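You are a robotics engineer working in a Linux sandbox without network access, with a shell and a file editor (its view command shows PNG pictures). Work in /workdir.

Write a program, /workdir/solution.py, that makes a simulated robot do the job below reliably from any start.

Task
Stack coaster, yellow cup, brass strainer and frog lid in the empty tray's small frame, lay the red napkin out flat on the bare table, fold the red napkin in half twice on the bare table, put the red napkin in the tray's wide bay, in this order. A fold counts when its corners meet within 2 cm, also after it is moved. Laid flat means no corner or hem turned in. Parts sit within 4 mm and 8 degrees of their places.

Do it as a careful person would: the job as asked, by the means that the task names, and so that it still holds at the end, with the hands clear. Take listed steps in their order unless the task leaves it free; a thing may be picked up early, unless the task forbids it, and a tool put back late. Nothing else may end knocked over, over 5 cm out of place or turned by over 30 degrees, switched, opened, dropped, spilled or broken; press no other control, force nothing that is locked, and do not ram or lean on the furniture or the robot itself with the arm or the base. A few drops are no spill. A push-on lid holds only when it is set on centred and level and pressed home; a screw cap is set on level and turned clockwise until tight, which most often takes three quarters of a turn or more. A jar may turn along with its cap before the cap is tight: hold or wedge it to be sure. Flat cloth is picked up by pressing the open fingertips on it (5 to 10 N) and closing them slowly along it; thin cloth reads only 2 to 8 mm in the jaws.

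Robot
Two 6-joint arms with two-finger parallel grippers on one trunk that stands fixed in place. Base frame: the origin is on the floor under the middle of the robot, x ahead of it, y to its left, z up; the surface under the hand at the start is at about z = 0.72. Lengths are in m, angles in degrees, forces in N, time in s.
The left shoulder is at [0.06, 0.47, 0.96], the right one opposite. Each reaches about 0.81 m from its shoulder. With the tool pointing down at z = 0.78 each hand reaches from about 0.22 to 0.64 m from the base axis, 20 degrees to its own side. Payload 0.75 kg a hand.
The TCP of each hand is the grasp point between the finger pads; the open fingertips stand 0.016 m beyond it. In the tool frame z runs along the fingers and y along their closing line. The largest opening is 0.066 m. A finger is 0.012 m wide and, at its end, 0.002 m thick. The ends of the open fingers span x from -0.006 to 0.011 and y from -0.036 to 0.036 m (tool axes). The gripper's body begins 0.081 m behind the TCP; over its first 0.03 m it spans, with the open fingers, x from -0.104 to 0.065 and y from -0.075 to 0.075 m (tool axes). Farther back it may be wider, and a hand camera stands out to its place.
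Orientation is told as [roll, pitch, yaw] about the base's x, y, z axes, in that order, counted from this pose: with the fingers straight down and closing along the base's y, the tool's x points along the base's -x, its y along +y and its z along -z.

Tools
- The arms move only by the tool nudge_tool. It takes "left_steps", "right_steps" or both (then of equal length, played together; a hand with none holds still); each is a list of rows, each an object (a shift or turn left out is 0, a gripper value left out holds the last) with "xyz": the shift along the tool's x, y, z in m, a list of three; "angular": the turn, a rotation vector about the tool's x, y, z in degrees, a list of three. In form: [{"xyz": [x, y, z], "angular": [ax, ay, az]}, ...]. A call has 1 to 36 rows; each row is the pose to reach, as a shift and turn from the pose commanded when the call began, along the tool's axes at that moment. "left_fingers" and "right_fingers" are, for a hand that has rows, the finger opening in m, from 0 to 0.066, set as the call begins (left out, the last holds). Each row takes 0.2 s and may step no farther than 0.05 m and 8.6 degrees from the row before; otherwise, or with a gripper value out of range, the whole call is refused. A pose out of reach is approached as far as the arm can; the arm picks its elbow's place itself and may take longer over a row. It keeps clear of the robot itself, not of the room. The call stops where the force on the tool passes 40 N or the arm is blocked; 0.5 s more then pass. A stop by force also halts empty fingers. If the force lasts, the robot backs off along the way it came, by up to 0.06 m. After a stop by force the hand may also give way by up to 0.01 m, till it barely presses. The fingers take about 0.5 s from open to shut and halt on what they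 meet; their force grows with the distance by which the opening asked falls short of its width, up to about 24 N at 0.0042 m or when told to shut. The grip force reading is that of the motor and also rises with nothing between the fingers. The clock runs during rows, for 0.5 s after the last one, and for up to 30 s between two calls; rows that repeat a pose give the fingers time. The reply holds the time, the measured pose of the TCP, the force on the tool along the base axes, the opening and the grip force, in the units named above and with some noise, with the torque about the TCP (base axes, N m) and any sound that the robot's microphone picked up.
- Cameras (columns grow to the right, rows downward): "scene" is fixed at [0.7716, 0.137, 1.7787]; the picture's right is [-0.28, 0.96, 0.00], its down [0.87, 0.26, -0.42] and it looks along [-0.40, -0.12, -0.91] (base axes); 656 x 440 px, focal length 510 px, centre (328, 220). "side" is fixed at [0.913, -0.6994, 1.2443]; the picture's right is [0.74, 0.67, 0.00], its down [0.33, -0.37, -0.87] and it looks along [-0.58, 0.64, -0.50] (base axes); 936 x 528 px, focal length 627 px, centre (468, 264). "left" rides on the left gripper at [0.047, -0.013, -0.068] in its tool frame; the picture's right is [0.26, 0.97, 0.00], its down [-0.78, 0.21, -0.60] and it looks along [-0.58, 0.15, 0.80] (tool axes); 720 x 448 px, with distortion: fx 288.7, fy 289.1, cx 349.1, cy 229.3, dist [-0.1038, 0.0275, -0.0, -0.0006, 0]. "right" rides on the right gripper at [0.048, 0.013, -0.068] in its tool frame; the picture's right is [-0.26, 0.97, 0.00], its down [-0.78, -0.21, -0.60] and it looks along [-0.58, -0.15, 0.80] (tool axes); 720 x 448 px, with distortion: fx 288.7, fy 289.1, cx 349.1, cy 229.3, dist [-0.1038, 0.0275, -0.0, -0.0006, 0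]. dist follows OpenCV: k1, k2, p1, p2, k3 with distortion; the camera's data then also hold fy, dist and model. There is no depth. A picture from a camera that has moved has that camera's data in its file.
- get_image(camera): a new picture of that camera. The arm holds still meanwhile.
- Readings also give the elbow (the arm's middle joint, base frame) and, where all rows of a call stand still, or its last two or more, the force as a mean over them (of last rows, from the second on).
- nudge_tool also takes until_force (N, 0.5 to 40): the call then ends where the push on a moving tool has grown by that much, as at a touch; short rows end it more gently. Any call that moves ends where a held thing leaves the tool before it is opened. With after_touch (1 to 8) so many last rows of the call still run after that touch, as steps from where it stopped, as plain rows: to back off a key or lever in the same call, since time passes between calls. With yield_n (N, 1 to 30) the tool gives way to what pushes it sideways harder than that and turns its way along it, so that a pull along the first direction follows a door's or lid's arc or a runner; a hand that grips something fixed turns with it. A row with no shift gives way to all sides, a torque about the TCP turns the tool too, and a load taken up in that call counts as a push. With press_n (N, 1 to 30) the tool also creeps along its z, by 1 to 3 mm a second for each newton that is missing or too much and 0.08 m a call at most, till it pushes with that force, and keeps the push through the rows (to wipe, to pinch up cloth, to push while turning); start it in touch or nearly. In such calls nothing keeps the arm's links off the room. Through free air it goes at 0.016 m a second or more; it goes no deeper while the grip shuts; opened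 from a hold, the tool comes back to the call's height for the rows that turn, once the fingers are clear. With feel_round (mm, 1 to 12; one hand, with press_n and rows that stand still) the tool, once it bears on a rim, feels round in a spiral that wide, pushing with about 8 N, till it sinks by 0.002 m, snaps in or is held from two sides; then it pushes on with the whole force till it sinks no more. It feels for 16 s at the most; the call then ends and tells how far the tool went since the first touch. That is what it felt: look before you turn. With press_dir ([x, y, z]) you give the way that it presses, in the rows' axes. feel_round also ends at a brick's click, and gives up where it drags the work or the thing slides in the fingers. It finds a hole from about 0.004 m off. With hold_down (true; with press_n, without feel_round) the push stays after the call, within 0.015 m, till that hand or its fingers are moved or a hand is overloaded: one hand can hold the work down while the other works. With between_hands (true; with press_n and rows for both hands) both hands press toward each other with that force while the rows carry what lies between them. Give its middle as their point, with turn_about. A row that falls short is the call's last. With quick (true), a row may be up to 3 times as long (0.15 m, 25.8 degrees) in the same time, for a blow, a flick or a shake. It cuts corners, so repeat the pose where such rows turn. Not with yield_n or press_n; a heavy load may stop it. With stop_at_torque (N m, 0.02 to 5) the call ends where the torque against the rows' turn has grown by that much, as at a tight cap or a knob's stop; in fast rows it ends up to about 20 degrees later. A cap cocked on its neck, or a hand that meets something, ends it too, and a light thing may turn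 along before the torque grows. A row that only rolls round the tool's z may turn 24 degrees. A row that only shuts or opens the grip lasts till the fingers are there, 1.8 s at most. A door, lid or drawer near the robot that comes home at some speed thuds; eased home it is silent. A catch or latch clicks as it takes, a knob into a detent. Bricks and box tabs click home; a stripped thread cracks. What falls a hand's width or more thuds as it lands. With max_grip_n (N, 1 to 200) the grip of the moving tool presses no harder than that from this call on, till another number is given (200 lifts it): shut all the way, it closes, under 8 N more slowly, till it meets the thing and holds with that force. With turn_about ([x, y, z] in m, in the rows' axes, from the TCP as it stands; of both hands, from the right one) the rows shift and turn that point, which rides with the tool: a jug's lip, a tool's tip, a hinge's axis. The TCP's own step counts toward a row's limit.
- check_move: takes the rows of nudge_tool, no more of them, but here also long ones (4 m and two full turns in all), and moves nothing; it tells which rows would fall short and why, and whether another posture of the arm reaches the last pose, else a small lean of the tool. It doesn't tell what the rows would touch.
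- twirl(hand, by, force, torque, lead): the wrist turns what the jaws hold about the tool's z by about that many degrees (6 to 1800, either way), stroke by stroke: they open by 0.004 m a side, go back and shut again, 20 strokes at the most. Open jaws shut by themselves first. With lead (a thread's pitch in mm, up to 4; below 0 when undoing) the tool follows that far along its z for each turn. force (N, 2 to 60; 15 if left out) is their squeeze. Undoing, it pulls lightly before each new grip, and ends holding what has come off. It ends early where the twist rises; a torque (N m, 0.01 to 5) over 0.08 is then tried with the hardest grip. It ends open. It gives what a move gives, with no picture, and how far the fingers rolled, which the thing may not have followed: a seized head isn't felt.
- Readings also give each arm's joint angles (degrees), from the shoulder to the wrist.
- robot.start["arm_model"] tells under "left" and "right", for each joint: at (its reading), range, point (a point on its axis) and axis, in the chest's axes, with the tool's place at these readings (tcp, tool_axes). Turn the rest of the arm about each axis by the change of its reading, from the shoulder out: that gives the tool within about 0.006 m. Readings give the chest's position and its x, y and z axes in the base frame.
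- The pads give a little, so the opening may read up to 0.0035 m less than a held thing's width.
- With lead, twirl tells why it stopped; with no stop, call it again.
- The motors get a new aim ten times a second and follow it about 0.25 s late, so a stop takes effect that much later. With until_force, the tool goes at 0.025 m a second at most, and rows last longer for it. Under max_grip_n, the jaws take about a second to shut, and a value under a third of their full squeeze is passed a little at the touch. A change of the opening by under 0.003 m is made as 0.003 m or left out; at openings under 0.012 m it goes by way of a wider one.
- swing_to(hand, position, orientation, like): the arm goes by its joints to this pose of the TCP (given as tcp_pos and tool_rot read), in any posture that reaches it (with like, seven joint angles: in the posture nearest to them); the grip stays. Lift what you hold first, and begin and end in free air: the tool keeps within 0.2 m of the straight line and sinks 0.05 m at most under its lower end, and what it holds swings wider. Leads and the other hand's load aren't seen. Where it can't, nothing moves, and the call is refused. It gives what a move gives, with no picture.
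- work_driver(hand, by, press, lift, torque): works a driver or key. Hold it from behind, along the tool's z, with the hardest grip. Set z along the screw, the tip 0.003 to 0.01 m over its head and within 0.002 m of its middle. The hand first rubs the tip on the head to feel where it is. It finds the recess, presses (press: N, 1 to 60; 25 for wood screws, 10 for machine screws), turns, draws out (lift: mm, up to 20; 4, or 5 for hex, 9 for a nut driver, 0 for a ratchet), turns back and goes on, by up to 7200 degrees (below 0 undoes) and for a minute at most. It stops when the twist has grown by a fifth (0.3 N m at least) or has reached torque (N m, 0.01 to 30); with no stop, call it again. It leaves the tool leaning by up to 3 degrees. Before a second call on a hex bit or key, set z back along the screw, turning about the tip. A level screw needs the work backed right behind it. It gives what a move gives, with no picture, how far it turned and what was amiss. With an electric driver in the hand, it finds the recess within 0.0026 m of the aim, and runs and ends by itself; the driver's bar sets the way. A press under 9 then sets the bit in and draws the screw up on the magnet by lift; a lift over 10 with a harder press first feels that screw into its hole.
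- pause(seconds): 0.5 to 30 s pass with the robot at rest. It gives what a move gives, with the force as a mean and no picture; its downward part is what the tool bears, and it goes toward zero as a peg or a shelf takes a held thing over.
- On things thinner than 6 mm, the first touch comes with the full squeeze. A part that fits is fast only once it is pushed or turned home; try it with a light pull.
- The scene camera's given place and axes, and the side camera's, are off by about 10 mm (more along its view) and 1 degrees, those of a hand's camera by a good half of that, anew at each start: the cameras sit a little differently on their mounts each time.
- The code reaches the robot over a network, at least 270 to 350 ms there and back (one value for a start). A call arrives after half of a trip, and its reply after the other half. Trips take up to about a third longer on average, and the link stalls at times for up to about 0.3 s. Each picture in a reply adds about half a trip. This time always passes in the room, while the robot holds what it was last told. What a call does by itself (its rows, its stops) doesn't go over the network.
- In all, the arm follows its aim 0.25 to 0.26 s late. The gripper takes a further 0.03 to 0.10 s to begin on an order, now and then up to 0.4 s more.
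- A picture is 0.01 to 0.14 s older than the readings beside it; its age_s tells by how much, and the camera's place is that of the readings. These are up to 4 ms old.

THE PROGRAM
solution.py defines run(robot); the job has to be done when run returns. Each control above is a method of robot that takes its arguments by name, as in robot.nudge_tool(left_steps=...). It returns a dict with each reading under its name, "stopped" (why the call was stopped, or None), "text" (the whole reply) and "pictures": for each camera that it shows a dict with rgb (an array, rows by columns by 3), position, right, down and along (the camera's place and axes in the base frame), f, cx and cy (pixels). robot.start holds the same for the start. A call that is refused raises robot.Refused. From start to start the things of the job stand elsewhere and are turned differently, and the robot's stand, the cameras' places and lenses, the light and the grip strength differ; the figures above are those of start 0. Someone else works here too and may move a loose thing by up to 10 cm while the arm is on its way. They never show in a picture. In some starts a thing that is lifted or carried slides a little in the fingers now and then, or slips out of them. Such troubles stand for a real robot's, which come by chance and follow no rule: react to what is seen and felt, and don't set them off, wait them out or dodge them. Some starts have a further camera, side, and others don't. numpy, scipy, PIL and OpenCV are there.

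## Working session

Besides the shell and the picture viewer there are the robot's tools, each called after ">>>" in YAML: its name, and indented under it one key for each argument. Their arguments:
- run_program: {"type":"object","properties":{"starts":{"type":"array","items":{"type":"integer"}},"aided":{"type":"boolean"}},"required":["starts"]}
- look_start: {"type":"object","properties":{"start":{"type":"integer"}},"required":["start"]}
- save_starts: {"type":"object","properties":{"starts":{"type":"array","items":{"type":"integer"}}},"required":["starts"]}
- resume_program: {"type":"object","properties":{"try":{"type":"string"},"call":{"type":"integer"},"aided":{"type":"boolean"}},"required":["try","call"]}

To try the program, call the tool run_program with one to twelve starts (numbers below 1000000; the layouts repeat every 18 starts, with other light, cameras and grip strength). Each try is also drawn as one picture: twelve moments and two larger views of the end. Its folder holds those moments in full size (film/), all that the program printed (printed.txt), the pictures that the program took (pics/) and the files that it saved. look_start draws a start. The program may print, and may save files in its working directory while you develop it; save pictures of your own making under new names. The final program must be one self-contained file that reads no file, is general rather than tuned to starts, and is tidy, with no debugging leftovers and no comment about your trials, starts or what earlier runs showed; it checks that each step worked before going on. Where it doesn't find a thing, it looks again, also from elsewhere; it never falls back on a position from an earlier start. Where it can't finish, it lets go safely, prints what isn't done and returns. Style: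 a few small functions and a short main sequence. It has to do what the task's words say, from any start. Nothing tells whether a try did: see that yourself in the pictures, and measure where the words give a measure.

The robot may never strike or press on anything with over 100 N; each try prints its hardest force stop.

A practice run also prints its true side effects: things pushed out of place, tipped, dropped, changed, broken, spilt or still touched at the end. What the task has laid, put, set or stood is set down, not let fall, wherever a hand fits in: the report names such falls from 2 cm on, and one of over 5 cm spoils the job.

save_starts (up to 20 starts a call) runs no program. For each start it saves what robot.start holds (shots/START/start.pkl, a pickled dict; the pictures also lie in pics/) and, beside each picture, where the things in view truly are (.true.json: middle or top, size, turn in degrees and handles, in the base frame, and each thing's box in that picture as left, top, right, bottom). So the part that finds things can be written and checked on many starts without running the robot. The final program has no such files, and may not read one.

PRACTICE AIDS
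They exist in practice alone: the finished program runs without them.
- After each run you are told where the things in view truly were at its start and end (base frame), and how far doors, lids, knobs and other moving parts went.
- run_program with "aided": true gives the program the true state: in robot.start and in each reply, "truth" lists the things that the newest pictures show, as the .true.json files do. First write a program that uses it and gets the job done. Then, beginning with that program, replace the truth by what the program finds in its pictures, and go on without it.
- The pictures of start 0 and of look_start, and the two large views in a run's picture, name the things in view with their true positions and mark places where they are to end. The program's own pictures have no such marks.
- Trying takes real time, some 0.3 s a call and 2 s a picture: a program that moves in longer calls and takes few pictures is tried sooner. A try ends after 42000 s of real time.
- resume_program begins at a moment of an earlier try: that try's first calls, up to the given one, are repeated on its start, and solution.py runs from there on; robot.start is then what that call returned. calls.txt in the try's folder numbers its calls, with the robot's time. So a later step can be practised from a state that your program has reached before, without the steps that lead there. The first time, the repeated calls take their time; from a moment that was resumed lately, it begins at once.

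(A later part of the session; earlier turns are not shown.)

View /workdir/tmp/v.png

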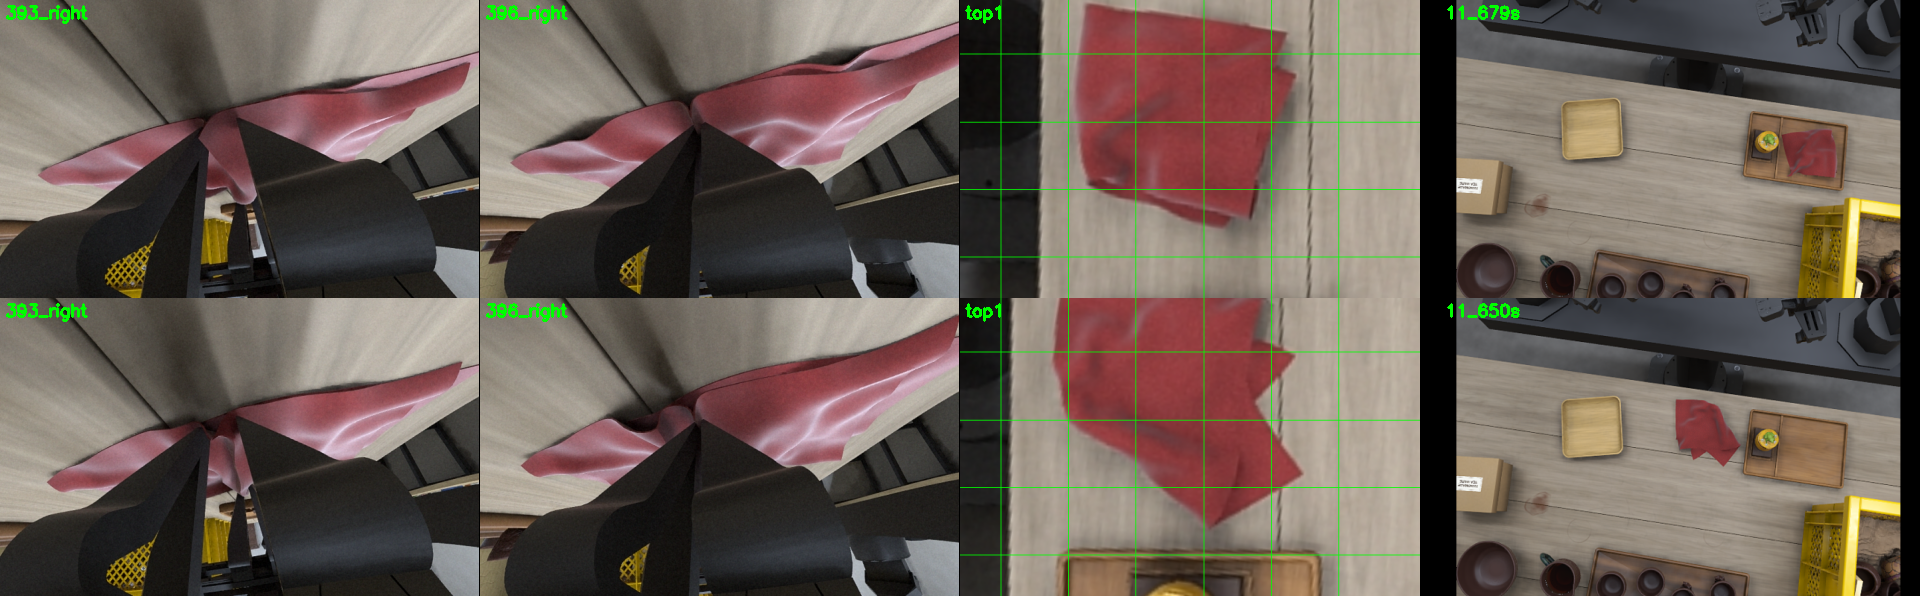

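```bash
cd /workdir && wc -l src/*.py dev/*.py
```

```text
   100 src/a_base.py
    89 src/b1_room.py
   248 src/b2_robot.py
   269 src/c_vision.py
   137 src/d_survey.py
   213 src/e_stack.py
   113 src/f_cloth.py
    78 src/g_lay.py
   225 src/h_fold.py
    20 dev/cam.py
    17 dev/col.py
   102 dev/fit0.py
    58 dev/fit1.py
    72 dev/fit2.py
    21 dev/fric.py
   139 dev/hooks.py
    28 dev/kin.py
    53 dev/log1.py
    28 dev/sfm.py
    38 dev/st.py
    22 dev/x1.py
    12 dev/x10.py
    24 dev/x11.py
    14 dev/x12.py
    75 dev/x13.py
    18 dev/x2.py
     7 dev/x3.py
    13 dev/x4.py
    21 dev/x5.py
   116 dev/x6.py
    79 dev/x7.py
    19 dev/x8.py
    38 dev/x9.py
  2506 total
```

```bash
cd /workdir && cat src/a_base.py src/b1_room.py src/b2_robot.py
```

```text
"""Stacks a guest tea set in its tray, then lays out, folds and stows the napkin.

The scene camera finds things and checks each step; the hand cameras calibrate the arms
and measure close up. A hand's pose is that of the point between its fingertips.
Lengths are in metres and angles in degrees unless a comment says otherwise.
"""
import copy

import cv2
import numpy as np
from scipy import ndimage
from scipy.optimize import least_squares
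from scipy.spatial.transform import Rotation

TABLE = 0.72                 # height of the table top
TIP = 0.016                  # fingertips beyond the TCP
OPEN = 0.066                 # largest finger opening
UP = np.array([0.0, 0.0, 1.0])


class Trouble(Exception):
    """A step that could not be done."""


# ---------------------------------------------------------------- geometry

def turn(vector):
    """Rotation matrix of a rotation vector in radians."""
    return cv2.Rodrigues(np.asarray(vector, float))[0]


def frame(rotation=np.eye(3), position=(0, 0, 0)):
    pose = np.eye(4)
    pose[:3, :3], pose[:3, 3] = rotation, position
    return pose


def level(position, yaw=0.0):
    return frame(turn(UP * np.radians(yaw)), position)


def hand_pose(tip, yaw=0.0, lean=0.0):
    """Fingers down, closing across the heading yaw and leaning toward it."""
    return level(tip, yaw) @ frame(turn([0, -np.radians(lean), 0]) @ np.diag([-1.0, 1, -1]))


def aimed(target, yaw, lean, away):
    """A hand pose at a distance from the target, which then shows clear of the fingers in its camera."""
    return hand_pose(target, yaw, lean) @ frame(position=[0.3 * away - 0.014, 0, -away])


def shifted(pose, by):
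    return frame(position=by) @ pose


def nudged(pose, change):
    """The pose after a shift and a turn (radians) about its own origin."""
    return frame(turn(change[3:]) @ pose[:3, :3], pose[:3, 3] + change[:3])


def apply(pose, points):
    return np.asarray(points) @ pose[:3, :3].T + pose[:3, 3]


def gap(a, b):
    """Shift and rotation vector (radians) from pose a to pose b, in base axes."""
    return b[:3, 3] - a[:3, 3], Rotation.from_matrix(b[:3, :3] @ a[:3, :3].T).as_rotvec()


def between(a, b, share):
    shift, spin = gap(a, b)
    return frame(turn(spin * share) @ a[:3, :3], a[:3, 3] + shift * share)


def norm(v):
    return np.linalg.norm(v, axis=-1)


def dot(a, b):
    return np.sum(a * b, axis=-1)


def unit(v):
    return v / (norm(v)[..., None] + 1e-12)


def heading(v):
    return np.degrees(np.arctan2(v[1], v[0]))


def toward(yaw):
    return np.array([np.cos(np.radians(yaw)), np.sin(np.radians(yaw)), 0.0])


def wrap(angle, period=360):
    return (angle + period / 2) % period - period / 2


def at_height(point, height):
    return np.array([point[0], point[1], TABLE + height])


# ---------------------------------------------------------------- keeping clear

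def hand_balls():
    """Balls that enclose a hand, fingers first: x, y, z and radius in its frame, and the side it opens to."""
    fingers = [(0, side * r / 2, -back, r, side) for back, r in ((.03, .009), (.055, .015), (.08, .021))
               for side in (-1, 1)]
    rail = [(x, y, -.11, .017, 0) for x in (-.015, .015) for y in (-.06, -.03, 0, .03, .06)]
    camera = [(x, y, -.093, .016, 0) for x in (.04, .053) for y in (-.012, .012)]
    rest = [(-.05, 0, -.125, .025, 0), (-.085, 0, -.125, .028, 0), (-.085, 0, -.15, .025, 0),
            (0, 0, -.15, .04, 0), (0, 0, -.19, .04, 0)]
    return np.array(fingers + rail + camera + rest)


class Room:
    """What the arms must keep clear of, and how far poses fail to."""

    BALLS = hand_balls()
    RADII = np.r_[BALLS[:, 3], [.04] * 5]
    MARGIN = 0.007

    def __init__(self):
        self.boxes, self.edge = {}, None
        self.put("platform", [-.04, 0, .81], [.218, .62, .05])

    def put(self, name, middle, half, yaw=0.0):
        self.boxes[name] = (level(middle, yaw), np.array(half))

    def top_near(self, point, radius):
        """The height of the tallest thing on the table within a radius of a point."""
        return max([TABLE] + [pose[2, 3] + half[2] for pose, half in self.boxes.values() if norm(
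            np.maximum(np.abs((point - pose[:3, 3]) @ pose[:3, :2]) - half[:2], 0)) <= radius])

    def bare(self, points, margin):
        """Whether all points lie on the bare table, with a margin to its edge and to the things on it."""
        return all(point[0] > self.edge + margin and self.top_near(point, margin) == TABLE for point in points)

    def arm_strain(self, arm, poses, width):
        """For a stack of poses: the centres of the arm's balls, and by how much each limit is passed."""
        elbow, wrist, angles = arm.posture(poses)
        local = self.BALLS[:, :3] + np.outer(self.BALLS[:, 4], [0, width / 2, 0])
        hand = np.einsum("nij,kj->nki", poses[:, :3, :3], local) + poses[:, None, :3, 3]
        balls = np.hstack([hand, wrist[:, None] + (elbow - wrist)[:, None] * np.linspace(0, 1, 5)[:, None]])
        span = norm(wrist - arm.shoulder)[:, None]
        over = [span - 0.57, 0.2 - span, (np.abs(angles) - [150, 118, 165]) / 500, (18 - angles[:, 1:2]) / 500,
                (TABLE + self.MARGIN + self.RADII - balls[..., 2])[:, 6:]]
        for pose, half in self.boxes.values():
            beyond = np.abs((balls - pose[:3, 3]) @ pose[:3, :3]) - half
            over.append(self.RADII + self.MARGIN - norm(np.maximum(beyond, 0)) - np.minimum(beyond.max(-1), 0))
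        return balls, np.hstack(over)

    def strain(self, poses, widths):
        """By how much each limit is passed, for stacks of poses of one or both arms."""
        parts = [self.arm_strain(arm, poses[arm], widths[arm]) for arm in poses]
        over = [part[1] for part in parts]
        if len(parts) == 2:
            apart = norm(parts[0][0][:, :, None] - parts[1][0][:, None]) - self.RADII - self.RADII[:, None]
            over.append(1.5 * self.MARGIN - apart.min(-1))
        return np.maximum(np.hstack(over), 0)

    def ease(self, goals, widths, give, change=None):
        """Poses near the goals that pass no limit, the change that leads to them and the strain left.

        give tells, for each arm that may yield, how readily it does: the shift, then the turns
        about its heading, its closing line and the vertical.
        """
        scale = np.concatenate([np.r_[[g[0]] * 3, np.radians(g[1:])] for g in give.values()])
        last = np.zeros(len(scale)) if change is None else change
        change, probes = last, np.vstack([np.zeros(len(scale)), np.eye(len(scale)) * 0.01])

        def varied(changes):
            poses = {arm: np.repeat(goal[None], len(changes), 0) for arm, goal in goals.items()}
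            for arm, part in zip(give, np.split(changes * scale, len(give), 1)):
                axes = level([0, 0, 0], heading(goals[arm][:3, 1]) - 90)[:3, :3]
                tilt, spin = (Rotation.from_rotvec(part[:, 3:] * share @ axes.T) for share in ([1, 1, 0], [0, 0, 1]))
                poses[arm][:, :3, :3] = (spin * tilt).as_matrix() @ goals[arm][:3, :3]
                poses[arm][:, :3, 3] += part[:, :3]
            return poses

        for count in range(30):
            over = self.strain(varied(change + probes), widths) / 0.001
            slope = (over[1:] - over[0]) / 0.01
            step = np.linalg.solve(slope @ slope.T + np.eye(len(scale)), -slope @ over[0] - change + 0.5 * last)
            if norm(step) < 0.01:
                break
            change = change + step / max(1, norm(step) / (0.5 * 0.85 ** count))
        poses = varied(change[None])
        return {arm: poses[arm][0] for arm in give}, change, self.strain(poses, widths).max()


# ---------------------------------------------------------------- the robot

# How readily a hand yields, as Room.ease takes it.
FREE = (0.01, 15, 15, 15)    # empty, in the air
HELD = (0, 15, 20, 15)       # with cloth in its fingers
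LEVEL = (0, 0, 15, 4)        # both fingertips at one height


class Arm:
    """Kinematics of one arm, with its lag and the errors that its readings do not show."""

    JOINTS = [0, 1, 3, 4, 5, 6]
    # Spread of the errors: joint zeros (radians), base shift, camera shift and turn.
    SPREAD = np.array([.012, .008, .008, .04, .04, .05] + [.006] * 3 + [.004] * 3 + [.008] * 3)
    # How far friction lets each joint trail its command.
    PLAY = np.radians([.15, .65, .42, .1, .12, .1])

    def __init__(self, side, start):
        model, chest = start["arm_model"][side], np.array(start["chest position"])
        self.side = side
        self.zero = np.radians(model["at"])[self.JOINTS]
        self.limits = np.radians(model["range"])[self.JOINTS]
        self.points = np.array(model["point"])[self.JOINTS] + chest
        self.axes = unit(np.array(model["axis"])[self.JOINTS])
        tool = Rotation.from_matrix(np.array(model["tool_axes"]).T).as_matrix()
        self.tool = frame(tool, model["tcp"] + chest) @ frame(position=UP * TIP)
        self.shoulder = self.points[1]
        self.error, self.wood = np.zeros(len(self.SPREAD)), None
        self.floor = 0.0             # how high the fingertips seem to be when they touch the table
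        self.note(start)
        self.play = np.zeros(6)
        self.take_stock()

    def note(self, reply):
        angles = Rotation.from_euler("xyz", reply[self.side + "_tool_rot"], degrees=True)
        tcp = frame(angles.as_matrix() @ np.diag([-1.0, 1, -1]), reply[self.side + "_tcp_pos"])
        self.read = tcp @ frame(position=UP * TIP)
        self.joints = self.solve(self.read, np.radians(reply[self.side + "_joint angles"])[self.JOINTS])[0]
        self.width = reply[self.side + "_grip_width"]

    def take_stock(self):
        """Counts what the hand has missed so far as done, so that the next move makes up for it."""
        self.sent = self.chain(self.joints + self.play)[0]

    def chain(self, joints):
        """The hand's pose, and a point and the axis of each joint."""
        pose, points, axes = np.eye(4), [], []
        for point, axis, angle in zip(self.points, self.axes, joints - self.zero):
            points.append(apply(pose, point))
            axes.append(pose[:3, :3] @ axis)
            spin = turn(axis * angle)
            pose = pose @ frame(spin, point - spin @ point)
        return pose @ self.tool, np.array(points), np.array(axes)

    def solve(self, pose, joints):
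        """Joint angles near the given ones for a pose, and how far they miss it."""
        for _ in range(25):
            now, points, axes = self.chain(joints)
            miss = np.concatenate(gap(now, pose))
            if norm(miss) < 2e-5:
                break
            slope = np.hstack([np.cross(axes, now[:3, 3] - points), axes]).T
            step = slope.T @ np.linalg.solve(slope @ slope.T + 1e-4 * np.eye(6), miss)
            joints = np.clip(joints + step / max(1, 2 * norm(step)), *self.limits.T)
        return joints, norm(miss)

    def posture(self, poses):
        """For a stack of hand poses: elbows, wrists, and the wrist's swing, bend and roll in degrees."""
        fingers = poses[:, :3, 2]
        wrist = poses[:, :3, 3] - 0.216 * fingers
        span = norm(wrist - self.shoulder)[:, None]
        out = (wrist - self.shoulder) / span
        hinge = unit(np.cross(UP, out))
        along = (span ** 2 + 0.306 ** 2 - 0.3 ** 2) / (2 * span)
        elbow = self.shoulder + out * along + np.cross(out, hinge) * np.sqrt(np.maximum(0.306 ** 2 - along ** 2, 0))
        fore = unit(wrist - elbow)
        axis = unit(np.cross(fore, fingers))
        swing = np.arctan2(dot(np.cross(hinge, axis), fore), dot(hinge, axis))
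        roll = np.arctan2(dot(np.cross(axis, poses[:, :3, 1]), fingers), dot(axis, poses[:, :3, 1]))
        return elbow, wrist, np.degrees([swing, np.arccos(np.clip(dot(fore, fingers), -1, 1)), roll]).T

    def halfway(self, a, b):
        """A pose between two, on the way round that the wrist can roll."""
        middle = between(a, b, 0.5)
        rolls = self.posture(np.array([a, middle, b]))[2][:, 2]
        return nudged(middle, np.r_[0, 0, 0, middle[:3, 2] * np.pi * (abs(rolls[1] - rolls[::2].mean()) > 90)])

    def true_pose(self, joints, error):
        return shifted(self.chain(joints + error[:6])[0], error[6:9])

    @property
    def pose(self):
        return self.true_pose(self.joints, self.error)

    @property
    def tip(self):
        return self.pose[:3, 3]

    def pressing(self, force):
        """The options that make a call press straight down."""
        return {"press_n": force, "press_dir": (-self.pose[2, :3]).tolist()}

    def outline(self):
        """Centres and radii of balls that cover the whole arm."""
        elbow, wrist, _ = self.posture(self.pose[None])
        links = np.vstack([np.linspace(wrist[0], elbow[0], 12), np.linspace(elbow[0], self.shoulder, 10)])
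        hand = Room.BALLS[:, :3] + np.outer(Room.BALLS[:, 4], [0, self.width / 2, 0])
        tips = [(0, side * self.width / 2, -back) for side in (-1, 1) for back in (.005, .017, .042)]
        return (np.vstack([apply(self.pose, np.vstack([hand, tips])), links]),
                np.r_[Room.BALLS[:, 3], [.005, .007, .012] * 2, [.03] * 12, [.045] * 10])

    def lead(self, poses):
        """Commands that take the hand truly through the poses, each with the joints' share of play."""
        joints, anchor, play, last, out = self.joints, self.joints, self.play, self.sent, []
        for pose in poses:
            joints = self.solve(shifted(pose, -self.error[6:9]), joints + self.error[:6])[0] - self.error[:6]
            moved = np.abs(joints - anchor) > 0.001
            play = np.where(moved, self.PLAY * np.sign(joints - anchor), play)
            anchor = np.where(moved, joints, anchor)
            command = self.chain(anchor + play)[0]
            shift, spin = gap(last, command)
            last = between(last, command, 1 / max(1, norm(shift) / 0.046, norm(spin) / 0.11))
            out.append((last, play))
        return out

    def row(self, command):
        """The step from the last command to this one, as nudge_tool takes it."""
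        step = frame(position=UP * TIP) @ np.linalg.inv(self.sent) @ command @ frame(position=-UP * TIP)
        return {"xyz": step[:3, 3].tolist(),
                "angular": Rotation.from_matrix(step[:3, :3]).as_rotvec(degrees=True).tolist()}


class Rig:
    """Both arms and the cameras."""

    def __init__(self, robot):
        self.robot = robot
        self.left, self.right = Arm("left", robot.start), Arm("right", robot.start)
        self.arms = (self.left, self.right)
        self.room, self.stand = Room(), Stand()

    def look(self, arm=None):
        """A new picture from a hand's camera, or else from the scene camera."""
        mount = arm or self.stand
        picture = self.robot.get_image(camera=mount.side)["pictures"][mount.side]
        return View(picture, mount, [other for other in self.arms if other is not arm])

    def ease(self, stations, give, grip=None, alone=False):
        """The stations, changed so as to keep clear and in reach, and the worst strain that is left."""
        eased, change, worst = [], None, 0.0
        widths = {arm: arm.width if grip is None or arm not in stations[0] else grip for arm in self.arms}
        for goals in stations:
            others = {} if alone else now(self.arms)
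            poses, change, strain = self.room.ease({**others, **goals}, widths, {arm: give for arm in goals}, change)
            eased.append(poses)
            worst = max(worst, strain)
        return eased, worst

    def steer(self, *stations, give=HELD, **options):
        """A move on which the hands turn aside as far as they must."""
        way = fill([now(stations[0]), *stations], 0.04, 12)
        way, strain = self.ease(way, give, options.get("grip"))
        if strain > Room.MARGIN:
            raise Trouble("no clear way for the arms")
        return self.move(*way, **options)

    def travel(self, goals, over=0.13, give=FREE, speed=0.17, **options):
        """Takes the hands up to a height over the table, across and down to their goals."""
        def raised(pose):
            return shifted(pose, UP * max(0, TABLE + over - pose[2, 3]))

        first, last = ({arm: raised(poses[arm]) for arm in goals} for poses in (now(goals), goals))
        halfway = {arm: arm.halfway(first[arm], last[arm]) for arm in goals}
        return self.steer(first, halfway, last, goals, give=give, speed=speed, **options)

    def move(self, *stations, speed=0.14, grip=None, free=True, **options):
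        """Takes the hands through stations, each a pose for every moving arm. True unless stopped.

        What a free move misses, the next one makes up for; not so where a touch may hold it back.
        """
        arms = list(stations[0])
        dense = fill([now(arms), *stations], 0.2 * speed, 5.0)
        plans = {arm: arm.lead([station[arm] for station in dense]) for arm in arms}
        for first in range(0, len(dense), 27):
            part = {arm: plan[first:first + 27] for arm, plan in plans.items()}
            if not self.send({arm: [arm.row(pose) for pose, _ in plan] for arm, plan in part.items()}, grip, options):
                return False
            for arm, plan in part.items():
                arm.sent, arm.play = plan[-1]
        for arm in arms:
            if free:
                arm.take_stock()
        return True

    def send(self, rows, grip, options):
        call = dict(options)
        for arm in rows:
            call[arm.side + "_steps"] = rows[arm]
            if grip is not None:
                call[arm.side + "_fingers"] = float(grip)
        try:
            reply = self.robot.nudge_tool(**call)
        except self.robot.Refused as refusal:
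            raise Trouble(f"a move was refused ({refusal})")
        short = bool(reply["stopped"]) or "out of reach" in reply["text"]
        for arm in self.arms:
            arm.note(reply)
            if arm in rows and (short or "press_n" in options):
                arm.take_stock()
        return not short

    def lower(self, goals, hover=0.005, within=0.0012, point=(0, 0, 0)):
        """Stops over the goals to correct what a point of the hand misses, then goes down. False if held up."""
        def off(arm):
            return norm(apply(arm.pose - goals[arm], point)[:2]) > within

        if not self.move(lifted(goals, hover), speed=0.045):
            return False
        for _ in range(4):
            if arms := list(filter(off, goals)):
                self.move({arm: shifted(goals[arm], UP * (arm.tip[2] - goals[arm][2, 3] - .0005)) for arm in arms})
        return self.move(goals, speed=0.02, free=False) and all(arm.tip[2] < goals[arm][2, 3] + .004 for arm in goals)

    def stay(self, arms, rows=1, grip=None, **options):
        self.send({arm: [{"xyz": [0, 0, 0]}] * rows for arm in arms}, grip, options)

    def press(self, arm, force, rows, grip=None, **options):
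        self.stay([arm], rows, grip, **arm.pressing(force), **options)


def now(arms):
    return {arm: arm.pose for arm in arms}


def lifted(poses, height):
    return {arm: shifted(pose, UP * height) for arm, pose in poses.items()}


def fill(stations, shift, spin):
    """The stations after the first, with more between them so that no step exceeds shift or spin."""
    dense = []
    for last, goals in zip(stations, stations[1:]):
        gaps = [gap(last[arm], goals[arm]) for arm in goals]
        count = max(1, int(np.ceil(max(max(norm(s) / shift, np.degrees(norm(r)) / spin) for s, r in gaps))))
        dense += [{arm: between(last[arm], goals[arm], (k + 1) / count) for arm in goals} for k in range(count)]
    return dense
```

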